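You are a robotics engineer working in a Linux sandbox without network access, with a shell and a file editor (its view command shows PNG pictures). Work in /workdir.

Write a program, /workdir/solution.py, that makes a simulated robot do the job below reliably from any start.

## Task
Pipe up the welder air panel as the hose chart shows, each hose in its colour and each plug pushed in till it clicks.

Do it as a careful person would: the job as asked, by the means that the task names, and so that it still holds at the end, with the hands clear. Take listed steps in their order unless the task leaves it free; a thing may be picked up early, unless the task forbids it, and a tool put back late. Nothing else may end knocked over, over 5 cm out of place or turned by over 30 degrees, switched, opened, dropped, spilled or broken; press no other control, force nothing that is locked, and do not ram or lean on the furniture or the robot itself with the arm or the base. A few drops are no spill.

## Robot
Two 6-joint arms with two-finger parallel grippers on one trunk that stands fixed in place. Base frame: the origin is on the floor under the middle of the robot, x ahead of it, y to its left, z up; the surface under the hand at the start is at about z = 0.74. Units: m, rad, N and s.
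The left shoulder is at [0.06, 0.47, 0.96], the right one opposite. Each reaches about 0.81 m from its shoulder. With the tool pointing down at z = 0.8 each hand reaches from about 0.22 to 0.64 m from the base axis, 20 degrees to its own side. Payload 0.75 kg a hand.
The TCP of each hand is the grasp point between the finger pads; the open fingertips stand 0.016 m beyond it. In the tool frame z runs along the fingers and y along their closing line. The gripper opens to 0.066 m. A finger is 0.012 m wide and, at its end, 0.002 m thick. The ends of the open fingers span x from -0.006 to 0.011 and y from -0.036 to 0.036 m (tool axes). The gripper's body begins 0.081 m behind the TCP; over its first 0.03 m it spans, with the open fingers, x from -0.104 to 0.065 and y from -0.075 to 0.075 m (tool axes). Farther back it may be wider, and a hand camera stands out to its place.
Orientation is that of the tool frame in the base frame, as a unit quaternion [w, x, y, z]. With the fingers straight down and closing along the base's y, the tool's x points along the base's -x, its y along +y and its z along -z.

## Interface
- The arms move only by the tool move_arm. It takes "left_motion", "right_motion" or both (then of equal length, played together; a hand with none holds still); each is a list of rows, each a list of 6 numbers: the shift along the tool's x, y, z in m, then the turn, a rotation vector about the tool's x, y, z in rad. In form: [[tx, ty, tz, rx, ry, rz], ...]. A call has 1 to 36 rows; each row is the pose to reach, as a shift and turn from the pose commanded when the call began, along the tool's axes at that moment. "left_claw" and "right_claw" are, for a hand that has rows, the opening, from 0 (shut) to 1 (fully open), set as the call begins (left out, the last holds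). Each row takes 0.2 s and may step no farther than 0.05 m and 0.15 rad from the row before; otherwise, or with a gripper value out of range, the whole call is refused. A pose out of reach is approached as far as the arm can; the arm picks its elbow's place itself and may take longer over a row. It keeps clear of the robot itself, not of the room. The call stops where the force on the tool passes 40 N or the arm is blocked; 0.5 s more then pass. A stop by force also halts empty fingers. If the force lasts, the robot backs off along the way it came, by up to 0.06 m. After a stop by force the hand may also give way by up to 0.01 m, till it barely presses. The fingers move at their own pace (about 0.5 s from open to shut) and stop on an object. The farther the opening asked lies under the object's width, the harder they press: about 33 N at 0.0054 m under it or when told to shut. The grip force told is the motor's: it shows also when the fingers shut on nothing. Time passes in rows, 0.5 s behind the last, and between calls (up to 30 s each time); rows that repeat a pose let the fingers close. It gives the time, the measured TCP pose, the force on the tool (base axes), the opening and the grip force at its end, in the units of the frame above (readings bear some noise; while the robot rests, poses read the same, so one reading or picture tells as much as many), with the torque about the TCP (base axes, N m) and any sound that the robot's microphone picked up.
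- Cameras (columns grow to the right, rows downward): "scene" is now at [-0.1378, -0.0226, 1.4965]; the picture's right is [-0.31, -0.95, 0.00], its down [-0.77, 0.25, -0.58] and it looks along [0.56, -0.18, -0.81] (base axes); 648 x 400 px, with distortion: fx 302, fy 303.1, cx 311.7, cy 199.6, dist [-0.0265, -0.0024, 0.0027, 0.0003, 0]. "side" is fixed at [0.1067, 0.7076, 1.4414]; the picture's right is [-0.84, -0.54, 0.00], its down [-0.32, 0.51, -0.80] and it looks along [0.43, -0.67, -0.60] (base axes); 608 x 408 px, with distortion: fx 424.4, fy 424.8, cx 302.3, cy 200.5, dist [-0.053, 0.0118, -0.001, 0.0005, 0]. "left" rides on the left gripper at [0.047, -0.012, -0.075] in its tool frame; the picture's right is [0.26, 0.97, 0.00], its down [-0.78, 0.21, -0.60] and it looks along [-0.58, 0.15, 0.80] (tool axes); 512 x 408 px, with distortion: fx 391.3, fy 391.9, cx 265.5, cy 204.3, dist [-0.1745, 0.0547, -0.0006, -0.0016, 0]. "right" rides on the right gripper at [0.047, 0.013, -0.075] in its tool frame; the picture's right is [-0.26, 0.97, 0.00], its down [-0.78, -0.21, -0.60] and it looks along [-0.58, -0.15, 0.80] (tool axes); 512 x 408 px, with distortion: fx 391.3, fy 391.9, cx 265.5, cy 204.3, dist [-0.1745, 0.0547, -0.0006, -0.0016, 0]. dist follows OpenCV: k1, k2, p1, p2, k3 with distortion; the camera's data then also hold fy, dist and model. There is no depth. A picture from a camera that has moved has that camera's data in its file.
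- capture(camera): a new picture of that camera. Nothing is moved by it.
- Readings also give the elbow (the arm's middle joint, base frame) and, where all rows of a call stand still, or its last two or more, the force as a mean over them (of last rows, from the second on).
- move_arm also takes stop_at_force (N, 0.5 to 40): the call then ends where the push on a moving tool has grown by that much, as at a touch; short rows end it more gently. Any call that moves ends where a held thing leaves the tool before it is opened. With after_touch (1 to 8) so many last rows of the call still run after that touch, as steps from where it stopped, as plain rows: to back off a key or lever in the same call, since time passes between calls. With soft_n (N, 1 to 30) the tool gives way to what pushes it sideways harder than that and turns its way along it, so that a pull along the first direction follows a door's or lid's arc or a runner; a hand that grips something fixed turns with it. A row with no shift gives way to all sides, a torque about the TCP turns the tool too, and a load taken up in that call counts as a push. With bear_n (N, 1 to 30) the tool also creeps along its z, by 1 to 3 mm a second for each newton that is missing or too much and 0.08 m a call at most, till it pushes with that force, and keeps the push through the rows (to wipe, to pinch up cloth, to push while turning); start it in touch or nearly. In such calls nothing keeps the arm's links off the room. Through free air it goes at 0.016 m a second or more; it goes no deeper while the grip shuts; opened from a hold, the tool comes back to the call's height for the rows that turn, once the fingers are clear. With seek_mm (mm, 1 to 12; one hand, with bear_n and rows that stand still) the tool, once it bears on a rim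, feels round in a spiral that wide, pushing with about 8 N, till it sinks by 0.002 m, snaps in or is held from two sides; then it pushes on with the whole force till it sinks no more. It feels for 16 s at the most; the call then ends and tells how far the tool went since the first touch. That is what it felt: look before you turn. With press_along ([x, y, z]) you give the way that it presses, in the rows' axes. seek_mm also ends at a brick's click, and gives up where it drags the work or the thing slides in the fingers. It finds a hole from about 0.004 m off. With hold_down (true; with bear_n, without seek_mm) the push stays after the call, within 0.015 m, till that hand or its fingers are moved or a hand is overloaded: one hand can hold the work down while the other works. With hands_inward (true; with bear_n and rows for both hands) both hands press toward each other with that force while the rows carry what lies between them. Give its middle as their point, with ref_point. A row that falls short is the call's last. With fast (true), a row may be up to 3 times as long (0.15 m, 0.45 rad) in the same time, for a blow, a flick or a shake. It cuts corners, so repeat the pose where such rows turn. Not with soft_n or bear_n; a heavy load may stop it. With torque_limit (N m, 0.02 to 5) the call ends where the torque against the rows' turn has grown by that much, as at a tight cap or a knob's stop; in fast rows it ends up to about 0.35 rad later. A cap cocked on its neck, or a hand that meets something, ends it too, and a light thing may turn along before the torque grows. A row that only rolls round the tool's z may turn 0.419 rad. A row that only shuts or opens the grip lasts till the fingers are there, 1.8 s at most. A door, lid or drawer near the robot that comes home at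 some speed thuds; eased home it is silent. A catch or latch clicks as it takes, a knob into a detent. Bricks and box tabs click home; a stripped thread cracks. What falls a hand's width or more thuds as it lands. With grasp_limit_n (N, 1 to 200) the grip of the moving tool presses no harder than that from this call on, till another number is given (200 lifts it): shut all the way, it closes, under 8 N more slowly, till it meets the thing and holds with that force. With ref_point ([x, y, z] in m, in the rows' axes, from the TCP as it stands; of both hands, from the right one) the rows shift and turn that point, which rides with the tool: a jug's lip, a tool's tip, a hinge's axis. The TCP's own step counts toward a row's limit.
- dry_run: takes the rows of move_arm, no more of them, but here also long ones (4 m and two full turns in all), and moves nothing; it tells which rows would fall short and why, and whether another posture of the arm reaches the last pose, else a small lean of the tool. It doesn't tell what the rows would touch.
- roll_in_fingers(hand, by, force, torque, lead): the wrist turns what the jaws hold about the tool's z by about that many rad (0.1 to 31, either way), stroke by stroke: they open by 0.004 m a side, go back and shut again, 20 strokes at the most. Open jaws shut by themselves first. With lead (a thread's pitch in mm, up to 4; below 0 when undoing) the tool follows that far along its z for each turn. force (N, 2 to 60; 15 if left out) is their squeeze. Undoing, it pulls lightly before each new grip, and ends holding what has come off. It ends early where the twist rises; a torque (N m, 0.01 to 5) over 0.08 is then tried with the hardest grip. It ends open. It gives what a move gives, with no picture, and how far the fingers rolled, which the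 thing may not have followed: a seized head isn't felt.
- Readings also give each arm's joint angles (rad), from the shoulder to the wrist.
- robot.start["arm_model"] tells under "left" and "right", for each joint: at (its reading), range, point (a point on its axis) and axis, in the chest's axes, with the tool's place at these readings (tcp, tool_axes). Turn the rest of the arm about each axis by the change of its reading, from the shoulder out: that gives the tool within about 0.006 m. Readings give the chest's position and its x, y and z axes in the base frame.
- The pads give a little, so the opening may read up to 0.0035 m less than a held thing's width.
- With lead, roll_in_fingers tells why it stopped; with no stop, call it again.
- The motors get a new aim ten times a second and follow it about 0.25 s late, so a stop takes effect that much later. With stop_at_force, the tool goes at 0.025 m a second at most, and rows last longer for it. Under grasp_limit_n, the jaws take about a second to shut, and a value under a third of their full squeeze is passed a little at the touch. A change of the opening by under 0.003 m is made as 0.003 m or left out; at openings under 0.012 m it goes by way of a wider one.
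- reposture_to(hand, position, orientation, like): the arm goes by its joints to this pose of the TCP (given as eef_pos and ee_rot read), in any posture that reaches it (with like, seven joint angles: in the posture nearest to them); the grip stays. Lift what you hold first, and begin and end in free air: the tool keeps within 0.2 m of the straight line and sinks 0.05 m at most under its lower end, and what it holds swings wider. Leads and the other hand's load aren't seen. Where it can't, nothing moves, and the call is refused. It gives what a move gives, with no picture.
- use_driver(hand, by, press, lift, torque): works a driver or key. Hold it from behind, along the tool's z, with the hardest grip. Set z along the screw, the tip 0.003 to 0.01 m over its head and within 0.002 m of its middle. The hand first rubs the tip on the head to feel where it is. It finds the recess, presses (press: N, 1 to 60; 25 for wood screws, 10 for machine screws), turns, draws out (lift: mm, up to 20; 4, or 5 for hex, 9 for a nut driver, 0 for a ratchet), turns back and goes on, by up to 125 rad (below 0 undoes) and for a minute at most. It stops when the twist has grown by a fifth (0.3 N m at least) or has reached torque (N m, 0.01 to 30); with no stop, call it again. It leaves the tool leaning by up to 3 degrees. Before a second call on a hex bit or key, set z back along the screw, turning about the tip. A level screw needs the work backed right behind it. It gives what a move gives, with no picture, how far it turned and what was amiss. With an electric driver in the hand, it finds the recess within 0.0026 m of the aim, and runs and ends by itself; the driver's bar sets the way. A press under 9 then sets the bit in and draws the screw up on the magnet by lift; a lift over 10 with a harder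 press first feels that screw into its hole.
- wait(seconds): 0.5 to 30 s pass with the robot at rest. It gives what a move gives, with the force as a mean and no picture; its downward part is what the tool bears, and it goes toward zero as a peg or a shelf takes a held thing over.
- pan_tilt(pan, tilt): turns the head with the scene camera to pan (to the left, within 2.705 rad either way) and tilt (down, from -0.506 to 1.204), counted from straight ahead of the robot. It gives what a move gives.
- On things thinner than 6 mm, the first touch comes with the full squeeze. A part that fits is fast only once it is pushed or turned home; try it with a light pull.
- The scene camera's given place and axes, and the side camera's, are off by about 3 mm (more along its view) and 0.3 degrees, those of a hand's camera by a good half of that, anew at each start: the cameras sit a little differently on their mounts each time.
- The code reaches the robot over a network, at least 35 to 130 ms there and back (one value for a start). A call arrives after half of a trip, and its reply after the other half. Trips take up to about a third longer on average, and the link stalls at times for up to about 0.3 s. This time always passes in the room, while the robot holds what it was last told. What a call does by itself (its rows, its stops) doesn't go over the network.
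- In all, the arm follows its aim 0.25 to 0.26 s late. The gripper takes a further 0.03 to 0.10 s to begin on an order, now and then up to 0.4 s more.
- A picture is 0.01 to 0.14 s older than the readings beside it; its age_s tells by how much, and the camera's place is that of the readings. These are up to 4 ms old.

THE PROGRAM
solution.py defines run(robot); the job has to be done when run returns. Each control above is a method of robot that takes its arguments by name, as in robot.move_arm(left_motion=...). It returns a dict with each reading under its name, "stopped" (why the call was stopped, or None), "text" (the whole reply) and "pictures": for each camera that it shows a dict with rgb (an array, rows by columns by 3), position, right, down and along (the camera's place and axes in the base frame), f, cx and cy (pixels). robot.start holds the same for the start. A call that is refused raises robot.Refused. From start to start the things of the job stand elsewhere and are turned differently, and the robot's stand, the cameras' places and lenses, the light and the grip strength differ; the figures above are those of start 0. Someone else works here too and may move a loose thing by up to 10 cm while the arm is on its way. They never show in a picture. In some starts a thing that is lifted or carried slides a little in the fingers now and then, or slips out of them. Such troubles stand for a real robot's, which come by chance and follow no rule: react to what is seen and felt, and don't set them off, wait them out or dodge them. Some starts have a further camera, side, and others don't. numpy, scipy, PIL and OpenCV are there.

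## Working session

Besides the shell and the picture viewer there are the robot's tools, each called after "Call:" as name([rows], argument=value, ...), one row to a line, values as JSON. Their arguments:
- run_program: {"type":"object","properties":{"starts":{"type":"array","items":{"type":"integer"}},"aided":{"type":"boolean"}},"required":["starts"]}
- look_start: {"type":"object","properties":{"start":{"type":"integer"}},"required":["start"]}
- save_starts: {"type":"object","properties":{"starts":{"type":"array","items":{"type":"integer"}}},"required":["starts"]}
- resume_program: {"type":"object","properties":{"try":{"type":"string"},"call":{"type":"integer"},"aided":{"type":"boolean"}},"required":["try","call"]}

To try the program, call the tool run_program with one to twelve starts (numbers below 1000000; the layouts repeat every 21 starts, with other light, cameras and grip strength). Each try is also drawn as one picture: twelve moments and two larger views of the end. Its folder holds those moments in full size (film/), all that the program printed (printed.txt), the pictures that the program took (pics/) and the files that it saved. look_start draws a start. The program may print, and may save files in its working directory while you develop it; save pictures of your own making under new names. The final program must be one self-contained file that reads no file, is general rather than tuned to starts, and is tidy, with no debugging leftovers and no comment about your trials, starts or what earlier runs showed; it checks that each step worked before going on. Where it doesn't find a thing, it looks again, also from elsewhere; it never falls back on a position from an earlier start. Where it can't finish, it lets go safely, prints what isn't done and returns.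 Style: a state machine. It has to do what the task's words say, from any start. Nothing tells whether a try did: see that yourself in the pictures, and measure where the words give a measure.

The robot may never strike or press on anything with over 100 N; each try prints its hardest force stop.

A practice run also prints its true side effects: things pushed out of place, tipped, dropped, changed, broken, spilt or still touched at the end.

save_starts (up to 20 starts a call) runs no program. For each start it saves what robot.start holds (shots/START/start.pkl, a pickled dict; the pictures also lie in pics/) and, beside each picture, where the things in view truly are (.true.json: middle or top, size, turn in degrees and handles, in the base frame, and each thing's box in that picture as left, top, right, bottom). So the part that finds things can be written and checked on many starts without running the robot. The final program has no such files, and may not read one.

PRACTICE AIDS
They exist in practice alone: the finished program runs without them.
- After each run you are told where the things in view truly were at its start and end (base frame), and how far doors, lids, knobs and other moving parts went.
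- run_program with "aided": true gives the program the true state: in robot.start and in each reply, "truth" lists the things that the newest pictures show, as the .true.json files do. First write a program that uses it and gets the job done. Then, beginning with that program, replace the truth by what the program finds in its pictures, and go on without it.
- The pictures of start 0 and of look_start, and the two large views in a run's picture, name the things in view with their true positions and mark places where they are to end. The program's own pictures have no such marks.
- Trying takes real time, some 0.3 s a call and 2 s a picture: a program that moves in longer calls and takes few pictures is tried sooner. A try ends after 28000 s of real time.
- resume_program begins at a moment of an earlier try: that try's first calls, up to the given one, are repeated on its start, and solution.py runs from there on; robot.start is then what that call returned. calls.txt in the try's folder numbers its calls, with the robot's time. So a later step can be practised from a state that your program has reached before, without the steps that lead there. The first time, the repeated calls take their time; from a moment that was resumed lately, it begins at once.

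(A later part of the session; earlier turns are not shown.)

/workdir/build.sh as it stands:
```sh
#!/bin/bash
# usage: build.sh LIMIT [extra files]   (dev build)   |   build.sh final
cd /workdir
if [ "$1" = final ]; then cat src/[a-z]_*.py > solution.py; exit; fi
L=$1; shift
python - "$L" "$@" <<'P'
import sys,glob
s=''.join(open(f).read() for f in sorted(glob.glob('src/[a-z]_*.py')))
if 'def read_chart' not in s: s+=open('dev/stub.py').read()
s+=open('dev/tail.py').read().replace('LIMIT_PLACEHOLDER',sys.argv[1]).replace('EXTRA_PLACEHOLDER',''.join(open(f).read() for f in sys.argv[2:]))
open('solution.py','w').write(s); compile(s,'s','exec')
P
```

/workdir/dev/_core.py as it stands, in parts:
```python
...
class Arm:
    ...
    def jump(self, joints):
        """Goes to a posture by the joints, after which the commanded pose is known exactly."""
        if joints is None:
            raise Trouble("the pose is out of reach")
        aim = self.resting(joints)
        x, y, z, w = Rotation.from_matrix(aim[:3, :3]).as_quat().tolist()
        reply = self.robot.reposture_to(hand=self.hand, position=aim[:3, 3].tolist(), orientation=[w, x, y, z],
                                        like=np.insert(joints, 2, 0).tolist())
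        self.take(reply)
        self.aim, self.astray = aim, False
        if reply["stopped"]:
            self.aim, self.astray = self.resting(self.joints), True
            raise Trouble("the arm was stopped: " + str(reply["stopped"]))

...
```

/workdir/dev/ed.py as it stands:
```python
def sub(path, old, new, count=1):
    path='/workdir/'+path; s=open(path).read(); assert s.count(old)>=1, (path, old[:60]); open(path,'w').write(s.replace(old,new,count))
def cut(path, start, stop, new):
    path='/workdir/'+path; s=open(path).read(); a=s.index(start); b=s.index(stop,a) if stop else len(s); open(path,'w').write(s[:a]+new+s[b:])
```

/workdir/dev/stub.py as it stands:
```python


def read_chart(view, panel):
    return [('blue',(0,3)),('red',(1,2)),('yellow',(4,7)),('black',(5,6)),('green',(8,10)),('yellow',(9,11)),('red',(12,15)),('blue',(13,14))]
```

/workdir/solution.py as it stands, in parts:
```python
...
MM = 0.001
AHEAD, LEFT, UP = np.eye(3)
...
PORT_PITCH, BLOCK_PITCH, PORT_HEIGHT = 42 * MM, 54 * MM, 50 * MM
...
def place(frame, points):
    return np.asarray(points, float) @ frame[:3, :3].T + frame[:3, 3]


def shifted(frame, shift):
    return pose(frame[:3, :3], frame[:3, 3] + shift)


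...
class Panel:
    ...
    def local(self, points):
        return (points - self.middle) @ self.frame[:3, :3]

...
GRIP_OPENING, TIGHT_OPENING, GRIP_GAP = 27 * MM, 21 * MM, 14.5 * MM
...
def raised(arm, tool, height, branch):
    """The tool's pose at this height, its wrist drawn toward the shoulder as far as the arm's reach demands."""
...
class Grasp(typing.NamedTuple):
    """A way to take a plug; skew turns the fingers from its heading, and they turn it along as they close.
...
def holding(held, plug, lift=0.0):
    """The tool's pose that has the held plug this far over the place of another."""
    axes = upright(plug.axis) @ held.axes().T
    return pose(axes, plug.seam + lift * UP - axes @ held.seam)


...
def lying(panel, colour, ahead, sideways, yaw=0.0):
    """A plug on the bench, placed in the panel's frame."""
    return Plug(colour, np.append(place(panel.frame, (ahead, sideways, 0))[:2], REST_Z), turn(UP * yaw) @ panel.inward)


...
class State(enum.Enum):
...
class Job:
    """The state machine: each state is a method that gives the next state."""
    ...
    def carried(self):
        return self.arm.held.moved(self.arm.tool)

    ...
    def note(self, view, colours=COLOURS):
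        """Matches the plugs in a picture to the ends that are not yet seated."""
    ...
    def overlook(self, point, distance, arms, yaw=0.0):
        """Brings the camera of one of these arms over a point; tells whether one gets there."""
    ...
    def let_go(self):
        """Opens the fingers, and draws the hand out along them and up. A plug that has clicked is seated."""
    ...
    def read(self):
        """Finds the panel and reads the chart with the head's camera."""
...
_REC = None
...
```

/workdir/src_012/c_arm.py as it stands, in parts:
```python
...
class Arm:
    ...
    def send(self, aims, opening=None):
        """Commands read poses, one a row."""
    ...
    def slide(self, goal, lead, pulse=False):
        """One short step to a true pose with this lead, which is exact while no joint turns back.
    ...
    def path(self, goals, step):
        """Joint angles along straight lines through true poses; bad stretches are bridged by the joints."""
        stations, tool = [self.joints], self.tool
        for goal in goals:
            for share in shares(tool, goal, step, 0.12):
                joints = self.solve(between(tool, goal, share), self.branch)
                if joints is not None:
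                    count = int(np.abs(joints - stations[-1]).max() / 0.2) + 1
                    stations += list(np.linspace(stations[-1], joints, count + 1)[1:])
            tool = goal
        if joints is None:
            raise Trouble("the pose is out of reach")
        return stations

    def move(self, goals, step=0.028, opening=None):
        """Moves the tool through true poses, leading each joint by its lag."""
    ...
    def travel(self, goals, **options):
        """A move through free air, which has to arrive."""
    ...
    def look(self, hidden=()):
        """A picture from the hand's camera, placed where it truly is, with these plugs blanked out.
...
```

View /workdir/pics/a.png

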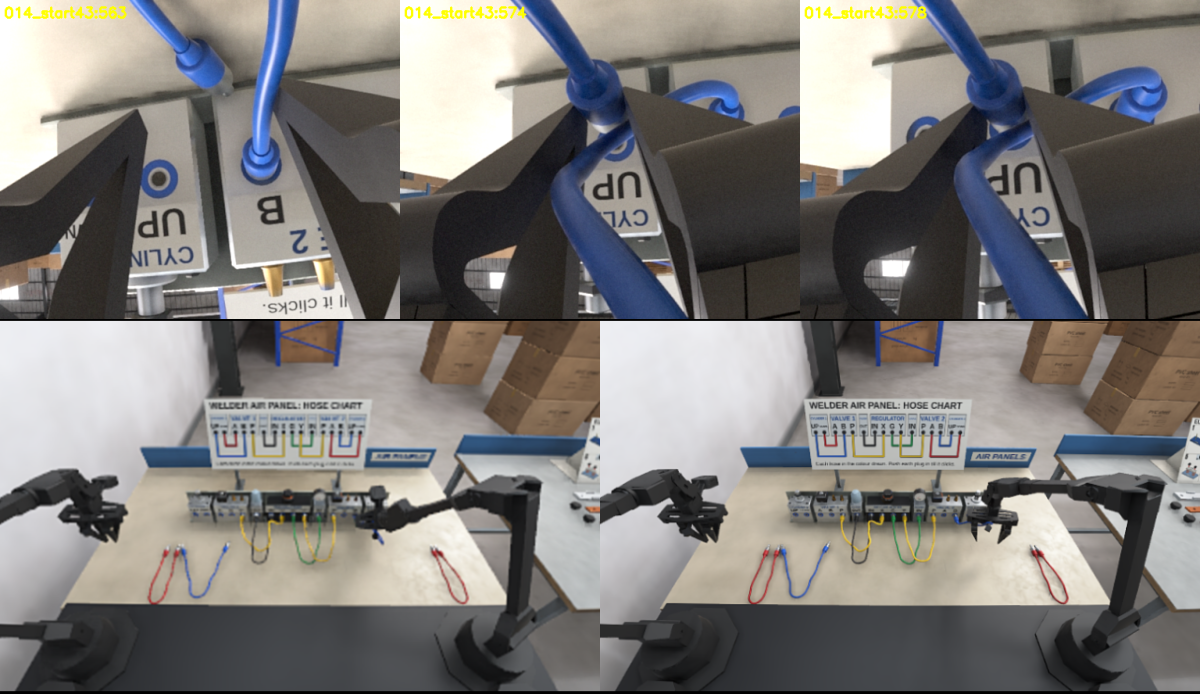

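```bash
cd /workdir/dev; python - <<'E'
from ed import *
sub('src/c_arm.py','''        for goal in goals:
            if self.force[2] > 9:
                break
            self.slide(goal, self.lead)
        if self.force[2] > 9 or self.astray:
            self.move([shifted(self.tool, 0.3 * MM * UP)])
''','''        for goal in goals:
            before = self.aim
            self.slide(goal, self.lead)
            if self.force[2] > 9 or self.astray:
                break
        if self.force[2] > 9 and not self.astray:
            self.send([before])
''')
E
cat > x21.py <<'E'
_DONE = [0]
def _survey(j):
    if j.overlook(place(j.panel.frame, (-0.12, 0.36, -PORT_HEIGHT)), 0.3, [j.arms[0]]): j.note(j.look())
    return State.CHOOSE
Job.survey = _survey
def _choose(j):
    _REC.job = j
    print('CHOOSE')
    if _DONE[0] or _REC.clock > 120: return State.FINISH
    j.end = min((e for e in j.ends if e.port in (1, 2)), key=lambda e: e.plug.seam[1])
    if j.end.port == 1: j.end.port, j.end.partner.port = 2, 1
    return State.APPROACH if j.end.fresh and j.end.looks else State.FIND
Job.choose = _choose
_Y, _X = 380, -30
_END = [(-68, 0, 77), (-11, 0, 42)]
_V = dict(
    a=[(-130, 100, 340), (-120, 100, 250), (-90, 50, 150)],
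    b=[(-130, 200, 340), (-120, 200, 270), (-90, 90, 160)],
    c=[(-130, 280, 340), (-120, 280, 270), (-100, 140, 160)],
    d=[(-130, 200, 340), (-120, 200, 270), (-100, 0, 200)],
    e=[(-130, 200, 340), (-120, 200, 170), (-100, 200, 85)],
    f=[(-50, 200, 340), (-50, 200, 270), (-60, 90, 160)],
)
def _b(j):
    r = j.robot.capture(camera='scene')
    P = [t for t in r.get('truth', []) if t['name'] == 'red hose plug' and t['centre'][1] > 0]
    a = j.carried.seam
    if not P: return '?'
    t = max(P, key=lambda t: np.linalg.norm(np.array(t['centre']) - a))
    if np.linalg.norm(np.array(t['centre']) - a) < 0.015: return '?'
    q = 1000 * j.panel.local(np.array(t['centre']))
    return '[%.0f %.0f %.0f]/%.0f/%.0f' % (q[0] - _X, q[1] - _Y, q[2] + 42, (t['yaw'] + 270) % 360 - 180, 90 - t['tilt'])
def _carry(j):
    arm, panel = j.arm, j.panel
    _DONE[0] = 1
    def at(x, s, h):
        tool = holding(arm.held, lying(panel, 'red', (x + _X) * MM, (s + _Y) * MM), h * MM)
        return raised(arm, tool, tool[2, 3], arm.branch) if h > 140 else tool
    arm.travel([shifted(arm.tool, 0.06 * UP)])
    names = list(_V) * 2
    for name in names:
        out = []
        try:
            if np.linalg.norm(j.carried.seam - place(panel.frame, (0, _Y * MM, 0))) < 0.08: arm.move([at(-100, 20, 100)])
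            for w in _V[name] + _END:
                arm.move([at(*w)], step=0.024); out.append(_b(j))
        except Trouble as e: out.append(str(e))
        print('TRIAL', name, ' '.join(out), 'gap %.1f' % (arm.gap * 1000))
    arm.move([at(-100, 0, 60), at(-100, 0, 3)])
    j.let_go()
    return State.CHOOSE
Job.carry = _carry
def _fin(j): return State.DONE
Job.finish = _fin
E
cd ..; ./build.sh 16 dev/x21.py; python -c "import ast;ast.parse(open('solution.py').read())"
```

```text
(no output)
```

Call:
run_program(starts=[0,1,2,5,7,13,21,22], aided=true)

```text
start 0: the program ran to its end; ended at 114 s after 96 calls; force stops 0; side effects: none; picture: runs/015_start0/film.png
truly, at the start (base frame, m): blue air hose middle [0.273, 0.181, 0.744]; blue hose plug middle [0.351, 0.263, 0.748], turned -56.0 degrees; blue hose plug middle [0.378, 0.223, 0.748], turned -56.0 degrees; red air hose middle [0.315, 0.291, 0.744]; red hose plug middle [0.413, 0.341, 0.748], turned -70.0 degrees; red hose plug middle [0.43, 0.296, 0.748], turned -70.0 degrees; yellow air hose middle [0.285, 0.08, 0.744]; yellow hose plug middle [0.363, 0.162, 0.748], turned -56.0 degrees; yellow hose plug middle [0.39, 0.123, 0.748], turned -56.0 degrees; black air hose middle [0.383, -0.053, 0.744]; black hose plug middle [0.493, -0.024, 0.748], turned -87.0 degrees; black hose plug middle [0.495, -0.072, 0.748], turned -87.0 degrees; green air hose middle [0.356, 0.123, 0.753]; green hose plug middle [0.462, 0.094, 0.748], turned -113.0 degrees; green hose plug middle [0.443, 0.051, 0.748], turned -113.0 degrees; yellow air hose middle [0.395, -0.258, 0.744]
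truly, at the end (base frame, m): blue air hose middle [0.273, 0.181, 0.744]; blue hose plug middle [0.351, 0.263, 0.748], turned -56.0 degrees; blue hose plug middle [0.378, 0.223, 0.748], turned -56.0 degrees; red air hose middle [0.309, 0.429, 0.744]; red hose plug middle [0.416, 0.482, 0.748], turned -74.0 degrees; red hose plug middle [0.42, 0.378, 0.748], turned -94.0 degrees; yellow air hose middle [0.285, 0.08, 0.744]; yellow hose plug middle [0.363, 0.162, 0.748], turned -56.0 degrees; yellow hose plug middle [0.39, 0.123, 0.748], turned -56.0 degrees; black air hose middle [0.383, -0.053, 0.744]; black hose plug middle [0.493, -0.024, 0.748], turned -87.0 degrees; black hose plug middle [0.495, -0.072, 0.748], turned -87.0 degrees; green air hose middle [0.356, 0.123, 0.753]; green hose plug middle [0.462, 0.094, 0.748], turned -113.0 degrees; green hose plug middle [0.443, 0.051, 0.748], turned -113.0 degrees; yellow air hose middle [0.395, -0.258, 0.744]
NOT seated 0 setbacks 0 clock 114 real 525

start 1: the program ran to its end; ended at 29 s after 22 calls; force stops 0; side effects: none; picture: runs/015_start1/film.png
truly, at the start (base frame, m): blue air hose middle [0.313, 0.268, 0.744]; blue hose plug middle [0.426, 0.26, 0.748], turned -106.0 degrees; blue hose plug middle [0.413, 0.214, 0.748], turned -106.0 degrees; red air hose middle [0.357, 0.376, 0.744]; red hose plug middle [0.463, 0.418, 0.748], turned -81.0 degrees; red hose plug middle [0.47, 0.371, 0.748], turned -81.0 degrees; yellow air hose middle [0.354, 0.138, 0.744]; yellow hose plug middle [0.464, 0.163, 0.748], turned -90.0 degrees; yellow hose plug middle [0.464, 0.115, 0.748], turned -90.0 degrees; black air hose middle [0.312, -0.058, 0.744]; black hose plug middle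 [0.419, -0.021, 0.748], turned -83.0 degrees; black hose plug middle [0.425, -0.068, 0.748], turned -83.0 degrees; green air hose middle [0.346, 0.037, 0.744]; green hose plug middle [0.453, 0.074, 0.748], turned -83.0 degrees; green hose plug middle [0.458, 0.027, 0.748], turned -83.0 degrees; yellow air hose middle [0.296, -0.276, 0.744]
truly, at the end (base frame, m): blue air hose middle [0.313, 0.268, 0.744]; blue hose plug middle [0.426, 0.26, 0.748], turned -106.0 degrees; blue hose plug middle [0.413, 0.214, 0.748], turned -106.0 degrees; red air hose middle [0.359, 0.394, 0.744]; red hose plug middle [0.455, 0.469, 0.748], turned -68.0 degrees; red hose plug middle [0.477, 0.371, 0.748], turned -86.0 degrees; yellow air hose middle [0.354, 0.138, 0.744]; yellow hose plug middle [0.464, 0.163, 0.748], turned -90.0 degrees; yellow hose plug middle [0.464, 0.115, 0.748], turned -90.0 degrees; black air hose middle [0.312, -0.058, 0.744]; black hose plug middle [0.419, -0.021, 0.748], turned -83.0 degrees; black hose plug middle [0.425, -0.068, 0.748], turned -83.0 degrees; green air hose middle [0.346, 0.037, 0.744]; green hose plug middle [0.453, 0.074, 0.748], turned -83.0 degrees; green hose plug middle [0.458, 0.027, 0.748], turned -83.0 degrees; yellow air hose middle [0.296, -0.276, 0.744]
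NOT seated 0 setbacks 1 clock 29 real 89

start 2: the program ran to its end; ended at 151 s after 140 calls; force stops 0; side effects: none; picture: runs/015_start2/film.png
truly, at the start (base frame, m): blue air hose middle [0.383, 0.117, 0.744]; blue hose plug middle [0.49, 0.154, 0.748], turned -81.0 degrees; blue hose plug middle [0.497, 0.106, 0.748], turned -81.0 degrees; red air hose middle [0.369, 0.217, 0.744]; red hose plug middle [0.473, 0.261, 0.748], turned -79.0 degrees; red hose plug middle [0.482, 0.214, 0.748], turned -79.0 degrees; yellow air hose middle [0.317, 0.027, 0.744]; yellow hose plug middle [0.415, 0.084, 0.748], turned -72.0 degrees; yellow hose plug middle [0.429, 0.038, 0.748], turned -72.0 degrees; black air hose middle [0.292, -0.138, 0.746]; black hose plug middle [0.405, -0.128, 0.748], turned -95.0 degrees; black hose plug middle [0.401, -0.17, 0.748], turned -95.0 degrees; green air hose middle [0.401, -0.112, 0.744]; green hose plug middle [0.512, -0.089, 0.748], turned -90.0 degrees; green hose plug middle [0.511, -0.137, 0.748], turned -90.0 degrees; yellow air hose middle [0.316, -0.346, 0.744]
truly, at the end (base frame, m): blue air hose middle [0.383, 0.117, 0.744]; blue hose plug middle [0.49, 0.154, 0.748], turned -81.0 degrees; blue hose plug middle [0.497, 0.106, 0.748], turned -81.0 degrees; red air hose middle [0.301, 0.3, 0.746]; red hose plug middle [0.349, 0.203, 0.748], turned -162.0 degrees; red hose plug middle [0.402, 0.273, 0.749], turned -92.0 degrees; yellow air hose middle [0.317, 0.027, 0.744]; yellow hose plug middle [0.415, 0.084, 0.748], turned -72.0 degrees; yellow hose plug middle [0.429, 0.038, 0.748], turned -72.0 degrees; black air hose middle [0.292, -0.138, 0.746]; black hose plug middle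 [0.405, -0.128, 0.748], turned -95.0 degrees; black hose plug middle [0.401, -0.17, 0.748], turned -95.0 degrees; green air hose middle [0.401, -0.112, 0.744]; green hose plug middle [0.512, -0.089, 0.748], turned -90.0 degrees; green hose plug middle [0.511, -0.137, 0.748], turned -90.0 degrees; yellow air hose middle [0.316, -0.346, 0.744]
NOT seated 0 setbacks 0 clock 151 real 783

start 5: the program ran to its end; ended at 163 s after 141 calls; force stops 0; side effects: none; picture: runs/015_start5/film.png
truly, at the start (base frame, m): blue air hose middle [0.304, 0.158, 0.744]; blue hose plug middle [0.415, 0.183, 0.748], turned -90.0 degrees; blue hose plug middle [0.415, 0.135, 0.748], turned -90.0 degrees; red air hose middle [0.314, 0.238, 0.744]; red hose plug middle [0.422, 0.275, 0.748], turned -84.0 degrees; red hose plug middle [0.427, 0.227, 0.748], turned -84.0 degrees; yellow air hose middle [0.287, 0.011, 0.744]; yellow hose plug middle [0.388, 0.061, 0.748], turned -76.0 degrees; yellow hose plug middle [0.399, 0.014, 0.748], turned -76.0 degrees; black air hose middle [0.318, -0.149, 0.744]; black hose plug middle [0.43, -0.134, 0.748], turned -95.0 degrees; black hose plug middle [0.426, -0.181, 0.748], turned -95.0 degrees; green air hose middle [0.398, -0.092, 0.744]; green hose plug middle [0.509, -0.067, 0.748], turned -89.0 degrees; green hose plug middle [0.509, -0.115, 0.748], turned -89.0 degrees; yellow air hose middle [0.381, -0.385, 0.748]
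truly, at the end (base frame, m): blue air hose middle [0.304, 0.158, 0.744]; blue hose plug middle [0.415, 0.183, 0.748], turned -90.0 degrees; blue hose plug middle [0.415, 0.135, 0.748], turned -90.0 degrees; red air hose middle [0.311, 0.338, 0.744]; red hose plug middle [0.425, 0.393, 0.748], turned -82.0 degrees; red hose plug middle [0.416, 0.28, 0.748], turned -94.0 degrees; yellow air hose middle [0.287, 0.011, 0.744]; yellow hose plug middle [0.388, 0.061, 0.748], turned -76.0 degrees; yellow hose plug middle [0.399, 0.014, 0.748], turned -76.0 degrees; black air hose middle [0.318, -0.149, 0.744]; black hose plug middle [0.43, -0.134, 0.748], turned -95.0 degrees; black hose plug middle [0.426, -0.181, 0.748], turned -95.0 degrees; green air hose middle [0.398, -0.092, 0.744]; green hose plug middle [0.509, -0.067, 0.748], turned -89.0 degrees; green hose plug middle [0.509, -0.115, 0.748], turned -89.0 degrees; yellow air hose middle [0.381, -0.385, 0.748]
NOT seated 0 setbacks 0 clock 163 real 810

start 7: the program ran to its end; ended at 213 s after 156 calls; force stops 0; side effects: none; picture: runs/015_start7/film.png
truly, at the start (base frame, m): blue air hose middle [0.273, 0.274, 0.744]; blue hose plug middle [0.373, 0.327, 0.748], turned -74.0 degrees; blue hose plug middle [0.386, 0.281, 0.748], turned -74.0 degrees; red air hose middle [0.382, 0.425, 0.744]; red hose plug middle [0.493, 0.401, 0.748], turned -114.0 degrees; red hose plug middle [0.473, 0.357, 0.748], turned -114.0 degrees; yellow air hose middle [0.401, 0.172, 0.744]; yellow hose plug middle [0.512, 0.197, 0.748], turned -90.0 degrees; yellow hose plug middle [0.512, 0.149, 0.748], turned -90.0 degrees; black air hose middle [0.363, -0.006, 0.744]; black hose plug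 middle [0.474, 0.016, 0.748], turned -91.0 degrees; black hose plug middle [0.473, -0.032, 0.748], turned -91.0 degrees; green air hose middle [0.315, 0.095, 0.744]; green hose plug middle [0.423, 0.128, 0.748], turned -85.0 degrees; green hose plug middle [0.427, 0.08, 0.748], turned -85.0 degrees; yellow air hose middle [0.333, -0.206, 0.744]
truly, at the end (base frame, m): blue air hose middle [0.273, 0.274, 0.744]; blue hose plug middle [0.373, 0.327, 0.748], turned -74.0 degrees; blue hose plug middle [0.386, 0.281, 0.748], turned -74.0 degrees; red air hose middle [0.347, 0.597, 0.744]; red hose plug middle [0.392, 0.776, 0.736], turned -20.0 degrees; red hose plug middle [0.416, 0.427, 0.748], turned -139.0 degrees; yellow air hose middle [0.401, 0.172, 0.744]; yellow hose plug middle [0.512, 0.197, 0.748], turned -90.0 degrees; yellow hose plug middle [0.512, 0.149, 0.748], turned -90.0 degrees; black air hose middle [0.363, -0.006, 0.744]; black hose plug middle [0.474, 0.016, 0.748], turned -91.0 degrees; black hose plug middle [0.473, -0.032, 0.748], turned -91.0 degrees; green air hose middle [0.315, 0.095, 0.744]; green hose plug middle [0.423, 0.128, 0.748], turned -85.0 degrees; green hose plug middle [0.427, 0.08, 0.748], turned -85.0 degrees; yellow air hose middle [0.333, -0.206, 0.744]
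NOT seated 0 setbacks 0 clock 213 real 1104

start 13: the program ran to its end; ended at 158 s after 139 calls; force stops 0; side effects: none; picture: runs/015_start13/film.png
truly, at the start (base frame, m): blue air hose middle [0.374, 0.169, 0.744]; blue hose plug middle [0.487, 0.175, 0.748], turned -99.0 degrees; blue hose plug middle [0.48, 0.128, 0.748], turned -99.0 degrees; red air hose middle [0.344, 0.274, 0.744]; red hose plug middle [0.452, 0.309, 0.748], turned -85.0 degrees; red hose plug middle [0.457, 0.261, 0.748], turned -85.0 degrees; yellow air hose middle [0.348, 0.043, 0.744]; yellow hose plug middle [0.457, 0.072, 0.748], turned -87.0 degrees; yellow hose plug middle [0.46, 0.025, 0.748], turned -87.0 degrees; black air hose middle [0.394, -0.144, 0.744]; black hose plug middle [0.507, -0.129, 0.748], turned -95.0 degrees; black hose plug middle [0.503, -0.177, 0.748], turned -95.0 degrees; green air hose middle [0.288, -0.055, 0.744]; green hose plug middle [0.394, -0.015, 0.748], turned -82.0 degrees; green hose plug middle [0.401, -0.063, 0.748], turned -82.0 degrees; yellow air hose middle [0.328, -0.372, 0.744]
truly, at the end (base frame, m): blue air hose middle [0.374, 0.169, 0.744]; blue hose plug middle [0.487, 0.175, 0.748], turned -99.0 degrees; blue hose plug middle [0.48, 0.128, 0.748], turned -99.0 degrees; red air hose middle [0.302, 0.361, 0.744]; red hose plug middle [0.377, 0.49, 0.748], turned -47.0 degrees; red hose plug middle [0.418, 0.279, 0.748], turned -95.0 degrees; yellow air hose middle [0.348, 0.043, 0.744]; yellow hose plug middle [0.457, 0.072, 0.748], turned -87.0 degrees; yellow hose plug middle [0.46, 0.025, 0.748], turned -87.0 degrees; black air hose middle [0.394, -0.144, 0.744]; black hose plug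 middle [0.507, -0.129, 0.748], turned -95.0 degrees; black hose plug middle [0.503, -0.177, 0.748], turned -95.0 degrees; green air hose middle [0.288, -0.055, 0.744]; green hose plug middle [0.394, -0.015, 0.748], turned -82.0 degrees; green hose plug middle [0.401, -0.063, 0.748], turned -82.0 degrees; yellow air hose middle [0.328, -0.372, 0.744]
NOT seated 0 setbacks 0 clock 158 real 779

start 21: the program ran to its end; ended at 109 s after 95 calls; force stops 0; side effects: none; picture: runs/015_start21/film.png
truly, at the start (base frame, m): blue air hose middle [0.273, 0.181, 0.744]; blue hose plug middle [0.351, 0.263, 0.748], turned -56.0 degrees; blue hose plug middle [0.378, 0.223, 0.748], turned -56.0 degrees; red air hose middle [0.315, 0.29, 0.744]; red hose plug middle [0.413, 0.341, 0.748], turned -70.0 degrees; red hose plug middle [0.43, 0.296, 0.748], turned -70.0 degrees; yellow air hose middle [0.285, 0.08, 0.744]; yellow hose plug middle [0.363, 0.162, 0.748], turned -56.0 degrees; yellow hose plug middle [0.39, 0.122, 0.748], turned -56.0 degrees; black air hose middle [0.383, -0.053, 0.744]; black hose plug middle [0.493, -0.024, 0.748], turned -87.0 degrees; black hose plug middle [0.495, -0.072, 0.748], turned -87.0 degrees; green air hose middle [0.356, 0.123, 0.753]; green hose plug middle [0.462, 0.094, 0.748], turned -113.0 degrees; green hose plug middle [0.443, 0.051, 0.748], turned -113.0 degrees; yellow air hose middle [0.395, -0.258, 0.744]
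truly, at the end (base frame, m): blue air hose middle [0.273, 0.181, 0.744]; blue hose plug middle [0.351, 0.263, 0.748], turned -56.0 degrees; blue hose plug middle [0.378, 0.223, 0.748], turned -56.0 degrees; red air hose middle [0.305, 0.434, 0.744]; red hose plug middle [0.406, 0.502, 0.748], turned -67.0 degrees; red hose plug middle [0.419, 0.382, 0.748], turned -93.0 degrees; yellow air hose middle [0.285, 0.08, 0.744]; yellow hose plug middle [0.363, 0.162, 0.748], turned -56.0 degrees; yellow hose plug middle [0.39, 0.122, 0.748], turned -56.0 degrees; black air hose middle [0.383, -0.053, 0.744]; black hose plug middle [0.493, -0.024, 0.748], turned -87.0 degrees; black hose plug middle [0.495, -0.072, 0.748], turned -87.0 degrees; green air hose middle [0.356, 0.123, 0.753]; green hose plug middle [0.462, 0.094, 0.748], turned -113.0 degrees; green hose plug middle [0.443, 0.051, 0.748], turned -113.0 degrees; yellow air hose middle [0.395, -0.258, 0.744]
NOT seated 0 setbacks 0 clock 109 real 490

start 22: the program ran to its end; ended at 161 s after 119 calls; force stops 0; side effects: none; picture: runs/015_start22/film.png
truly, at the start (base frame, m): blue air hose middle [0.313, 0.268, 0.744]; blue hose plug middle [0.426, 0.26, 0.748], turned -106.0 degrees; blue hose plug middle [0.413, 0.214, 0.748], turned -106.0 degrees; red air hose middle [0.357, 0.376, 0.744]; red hose plug middle [0.463, 0.418, 0.748], turned -81.0 degrees; red hose plug middle [0.47, 0.37, 0.748], turned -81.0 degrees; yellow air hose middle [0.354, 0.138, 0.744]; yellow hose plug middle [0.464, 0.163, 0.748], turned -90.0 degrees; yellow hose plug middle [0.464, 0.115, 0.748], turned -90.0 degrees; black air hose middle [0.312, -0.058, 0.744]; black hose plug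 middle [0.419, -0.021, 0.748], turned -83.0 degrees; black hose plug middle [0.425, -0.068, 0.748], turned -83.0 degrees; green air hose middle [0.346, 0.037, 0.744]; green hose plug middle [0.453, 0.074, 0.748], turned -83.0 degrees; green hose plug middle [0.458, 0.027, 0.748], turned -83.0 degrees; yellow air hose middle [0.296, -0.276, 0.744]
truly, at the end (base frame, m): blue air hose middle [0.313, 0.268, 0.744]; blue hose plug middle [0.426, 0.26, 0.748], turned -106.0 degrees; blue hose plug middle [0.413, 0.214, 0.748], turned -106.0 degrees; red air hose middle [0.31, 0.455, 0.744]; red hose plug middle [0.407, 0.558, 0.748], turned -63.0 degrees; red hose plug middle [0.417, 0.374, 0.748], turned -94.0 degrees; yellow air hose middle [0.354, 0.138, 0.744]; yellow hose plug middle [0.464, 0.163, 0.748], turned -90.0 degrees; yellow hose plug middle [0.464, 0.115, 0.748], turned -90.0 degrees; black air hose middle [0.312, -0.058, 0.744]; black hose plug middle [0.419, -0.021, 0.748], turned -83.0 degrees; black hose plug middle [0.425, -0.068, 0.748], turned -83.0 degrees; green air hose middle [0.346, 0.037, 0.744]; green hose plug middle [0.453, 0.074, 0.748], turned -83.0 degrees; green hose plug middle [0.458, 0.027, 0.748], turned -83.0 degrees; yellow air hose middle [0.296, -0.276, 0.744]
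NOT seated 0 setbacks 0 clock 161 real 795
```

```bash
cd /workdir/runs; for v in a b c d e f; do for n in 0 21 2 5 7 13 22; do grep -h "^TRIAL $v" 015_start$n/trace.txt | sed "s/TRIAL/$n/; s/gap.*//; s/the pose is out of reach/OOR/" | awk '{ $1=$1; print }' | cut -c1-150; done; done | grep -v "OOR" | sed 's/ *$//' | awk 'BEGIN{FS="\\] "}{print}' | head -80; tail -12 015_start1/trace.txt | cut -c1-200
```

```text
2 a [-272 148 51]/128/76 [-223 123 18]/82/69 [-203 134 7]/82/29 [-85 102 -0]/26/0 [-21 44 -0]/7/0
2 a [-200 133 28]/138/72 [-249 171 16]/108/56 [-175 228 1]/82/7 [-98 136 -0]/32/0 [-28 56 -0]/7/0
5 a [-247 139 52]/117/78 [-213 136 17]/89/64 [-182 171 7]/74/29 [-87 115 -0]/31/0 [-27 69 -0]/16/0
5 a [-258 120 30]/145/82 [-222 134 16]/104/59 [-145 220 3]/67/16 [-133 173 -0]/50/0 [-131 173 -0]/60/0
7 a [-274 125 19]/138/77 [-216 137 17]/69/63 [-123 169 7]/44/27 [-113 136 0]/43/0 [-41 96 0]/28/0
7 a [-278 148 18]/143/70 [-282 143 15]/128/54 [-201 244 1]/70/3 [-186 226 0]/70/0 [-185 224 0]/80/0
13 a [-232 142 55]/107/74 [-211 147 17]/89/60 [-174 189 7]/68/29 [-84 101 0]/23/0 [-22 34 0]/0/0
13 a [-175 155 41]/131/62 [-345 161 -31]/158/64 [-342 123 -75]/127/71 [-350 124 -80]/108/63 [-367 106 -39]/148/37
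2 b [-250 227 45]/126/80 [-221 224 18]/93/72 [-169 244 7]/78/29 [-98 155 -0]/41/0 [-82 140 -0]/47/0
2 b [-188 237 32]/131/69 [-258 256 18]/107/68 [-330 223 -36]/128/51 [-348 132 -90]/107/67 [-363 107 -38]/148/36
5 b [-244 239 45]/130/77 [-247 244 18]/111/70 [-168 243 7]/78/29 [-120 163 -0]/50/0 [-106 159 -0]/60/0
5 b [-272 242 37]/145/78 [-230 227 18]/114/67 [-189 277 6]/89/26 [-164 189 -0]/62/0 [-131 174 -0]/62/0
7 b [-240 238 43]/125/79 [-232 230 19]/98/75 [-188 238 6]/80/25 [-50 39 0]/-4/0 [-11 40 0]/-1/0
7 b [-233 236 19]/144/79 [-231 236 17]/116/61 [-190 281 2]/77/9 [-139 203 0]/54/0 [-134 202 0]/60/0
13 b [-255 226 41]/128/81 [-240 229 19]/98/73 [-173 248 7]/78/29 [-107 158 0]/42/0 [-100 154 0]/53/0
13 b [-166 247 36]/135/63 [-265 236 18]/111/69 [-337 233 -33]/131/48 [-352 138 -83]/110/65 [-366 112 -35]/149/34
2 c [-247 322 46]/128/78 [-201 327 -25]/124/73 [-225 343 -30]/104/44 [-95 74 -0]/19/0 [-28 -19 -0]/-38/0
2 c [-140 312 34]/136/61 [-158 328 -29]/127/65 [-206 349 -39]/103/48 [-214 343 -11]/109/14 [-22 72 -0]/1/0
5 c [-244 322 52]/124/76 [-209 322 -22]/128/74 [-222 336 -30]/108/47 [-143 99 -0]/41/0 [-63 110 -0]/28/0
5 c [-266 327 38]/144/77 [-236 321 2]/110/74 [-225 340 -37]/108/50 [-143 109 -0]/41/0 [-47 99 -0]/19/0
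7 c [-252 341 51]/126/75 [-204 332 -33]/136/74 [-219 347 -32]/107/47 [-52 -12 0]/-36/0 [-19 9 0]/-27/0
7 c [-199 307 18]/137/72 [-215 313 16]/115/56 [-192 362 -65]/103/61 [-196 347 -9]/101/10 [-38 125 0]/15/0
13 c [-277 361 61]/128/69 [-225 331 -34]/134/76 [-230 346 -30]/105/44 [-67 9 0]/-19/0 [-26 -14 0]/-33/0
13 c [-176 362 45]/127/61 [-213 336 -46]/144/75 [-212 350 -36]/103/46 [-213 339 -6]/104/9 [-80 129 0]/29/0
2 d [-159 188 32]/140/64 [-189 247 16]/103/56 [-193 161 7]/101/29 [-169 162 -0]/61/0 [-159 162 -0]/68/0
2 d [-210 240 19]/139/73 [-224 238 16]/117/57 [-188 176 7]/96/29 [-164 176 -0]/61/0 [-148 175 -0]/61/0
5 d [-274 241 37]/145/78 [-218 218 17]/109/64 [-197 153 7]/98/28 [-113 142 -0]/39/0 [-108 146 -0]/51/0
5 d [-275 235 35]/147/79 [-217 222 17]/113/63 [-208 164 7]/101/29 [-143 156 -0]/49/0 [-139 159 -0]/61/0
7 d [-261 231 29]/146/81 [-209 235 17]/108/61 [-170 161 6]/94/27 [-136 166 0]/50/0 [-134 168 0]/60/0
7 d [-198 237 18]/139/71 [-215 239 15]/118/53 [-182 188 3]/97/17 [-179 187 0]/62/0 [-178 191 0]/70/0
13 d [-247 230 29]/140/79 [-189 244 15]/105/54 [-197 155 7]/99/29 [-151 147 0]/51/0 [-128 144 0]/56/0
13 d [-225 232 19]/142/77 [-185 231 14]/109/49 [-183 167 7]/92/29 [-100 124 0]/24/0 [-31 10 0]/-20/0
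7 e [-259 239 30]/145/80 [-145 273 6]/49/24 [-199 342 -129]/42/78 [-187 347 -10]/100/10 [-6 75 0]/-8/0
7 e [-195 251 18]/138/69 [-186 343 -129]/89/86 [-191 336 -149]/41/82 [-178 347 -11]/102/12 [-41 143 0]/22/0
2 f [-70 212 21]/140/66 [-57 312 7]/128/45 [-132 259 3]/80/17 [-51 12 -0]/-19/0 [-25 -0 -0]/-26/0
2 f [-122 220 19]/141/73 [-138 223 15]/109/55 [-136 247 2]/70/11 [-104 199 -0]/46/0 [-42 -20 -0]/-46/0
5 f [-127 174 26]/148/77 [-132 214 17]/97/60 [-64 230 6]/59/25 [-78 120 -0]/23/0 [-73 122 -0]/33/0
5 f [-129 179 23]/150/78 [-144 225 17]/106/62 [-83 254 6]/67/26 [-92 163 -0]/36/0 [-91 162 -0]/44/0
7 f [-162 250 19]/145/74 [-169 246 17]/122/60 [-141 284 1]/69/6 [-149 227 0]/61/0 [-142 221 0]/66/0
7 f [-146 259 18]/134/68 [-153 255 14]/126/47 [-122 350 -26]/103/36 [-133 347 -12]/103/14 [-136 347 -9]/104/10
13 f [-84 182 34]/135/64 [-104 236 15]/99/52 [-97 234 7]/61/26 [-118 168 0]/44/0 [-94 150 0]/43/0
13 f [-107 212 19]/142/73 [-195 252 17]/128/61 [-152 263 2]/76/10 [-151 216 0]/58/0 [-148 212 0]/67/0
TRIAL c the pose is out of reach gap 14.9
TRIAL d the pose is out of reach gap 14.9
TRIAL e the pose is out of reach gap 14.9
TRIAL f the pose is out of reach gap 14.9
carry, red plug for port 3: the pose is out of reach
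RECOVER red2 t=23 #18 
SET_DOWN red2 t=23 #18 
    move l [460 368 763] err [1.2 1.3 1.3] F [-5 2 4] gap 14.9 q [0.41 0.48 2.28 -2.11 0.40 2.64]
    grip gap 23.9 force 0.2
    move l [413 362 880] err [0.4 -2.1 -0.1] F [0 0 -6] gap 23.9 q [0.51 0.01 2.40 -1.19 0.42 1.74]
CHOOSE
    #22 capture scene 
```

```bash
cd /workdir/dev; cat > x22.py <<'E'
_DONE = [0]
def _survey(j):
    if j.overlook(place(j.panel.frame, (-0.12, 0.36, -PORT_HEIGHT)), 0.3, [j.arms[0]]): j.note(j.look())
    return State.CHOOSE
Job.survey = _survey
def _choose(j):
    _REC.job = j
    print('CHOOSE')
    if _DONE[0] or _REC.clock > 120: return State.FINISH
    j.end = max((e for e in j.ends if e.port in (1, 2)), key=lambda e: e.plug.seam[1])
    return State.APPROACH if j.end.fresh and j.end.looks else State.FIND
Job.choose = _choose
def plan_grasps(arms, plug, panel, port, obstacles): return [Grasp(0, arms[0], 1, 0.12, 0.0, 0.0, GRIP_OPENING, plug)]
_Y, _X = 600, 0
_H = [(-110, 200, 340), (-110, 200, 270)]
_O = [(-68, 0, 77), (-56, 0, 47)]
_V = dict(
    d=_H + [(-100, 0, 200)] + _O,
    h=_H + [(-160, 0, 200), (-150, 0, 77)] + _O,
    i=_H + [(-40, 0, 200)] + _O,
    j=_H + [(-100, 0, 260)] + _O,
    k=_H + [(-100, -70, 200), (-90, -50, 120)] + _O,
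    l=_H + [(-100, 60, 200), (-90, 60, 70)] + _O,
    m=_H + [(-100, 0, 200)] + _O,
    n=_H + [(-130, 40, 240), (-130, 40, 120)] + _O,
)
def _b(j):
    r = j.robot.capture(camera='scene')
    P = [t for t in r.get('truth', []) if t['name'] == 'red hose plug' and t['centre'][1] > 0]
    a = j.carried.seam
    if not P: return '?'
    t = max(P, key=lambda t: np.linalg.norm(np.array(t['centre']) - a))
    if np.linalg.norm(np.array(t['centre']) - a) < 0.015: return '?'
    q = 1000 * j.panel.local(np.array(t['centre']))
    return '[%.0f %.0f %.0f]/%.0f/%.0f' % (q[0] - _X, _Y - q[1], q[2] + 42, 180 - (t['yaw'] + 270) % 360, 90 - t['tilt'])
def _carry(j):
    arm, panel = j.arm, j.panel
    _DONE[0] = 1
    j.robot.pan_tilt(pan=0.5, tilt=0.8)
    def at(x, s, h):
        tool = holding(arm.held, lying(panel, 'red', (x + _X) * MM, (_Y - s) * MM), h * MM)
        return raised(arm, tool, tool[2, 3], arm.branch) if h > 140 else tool
    arm.travel([shifted(arm.tool, 0.06 * UP)])
    names = list(_V); k = int(abs(arm.read[0, 3]) * 1e5) % 8; names = names[k:] + names[:k]
    for count, name in enumerate(names + names[:2]):
        out = []
        try:
            first = [at(-90, 30, 200)] if count else [shifted(arm.tool, 0.15 * UP)]
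            arm.move(first + [at(*_V[name][0])], step=0.03); arm.move([arm.tool])
            arm.move([at(*w) for w in _V[name][1:]], step=0.01 if name == 'm' else 0.024)
            arm.move([at(-11, 0, 42)], step=0.008); out.append(_b(j))
            arm.move([at(30, 0, 42)], step=0.008); out.append(_b(j))
        except Trouble as e: out.append(str(e))
        print('TRIAL', name, ' '.join(out), 'gap %.1f' % (arm.gap * 1000))
    arm.move([at(-100, 0, 60), at(-100, 0, 3)])
    j.let_go()
    return State.CHOOSE
Job.carry = _carry
def _fin(j): return State.DONE
Job.finish = _fin
E
cd ..; ./build.sh 16 dev/x22.py; python -c "import ast;ast.parse(open('solution.py').read())"
```

```text
(no output)
```

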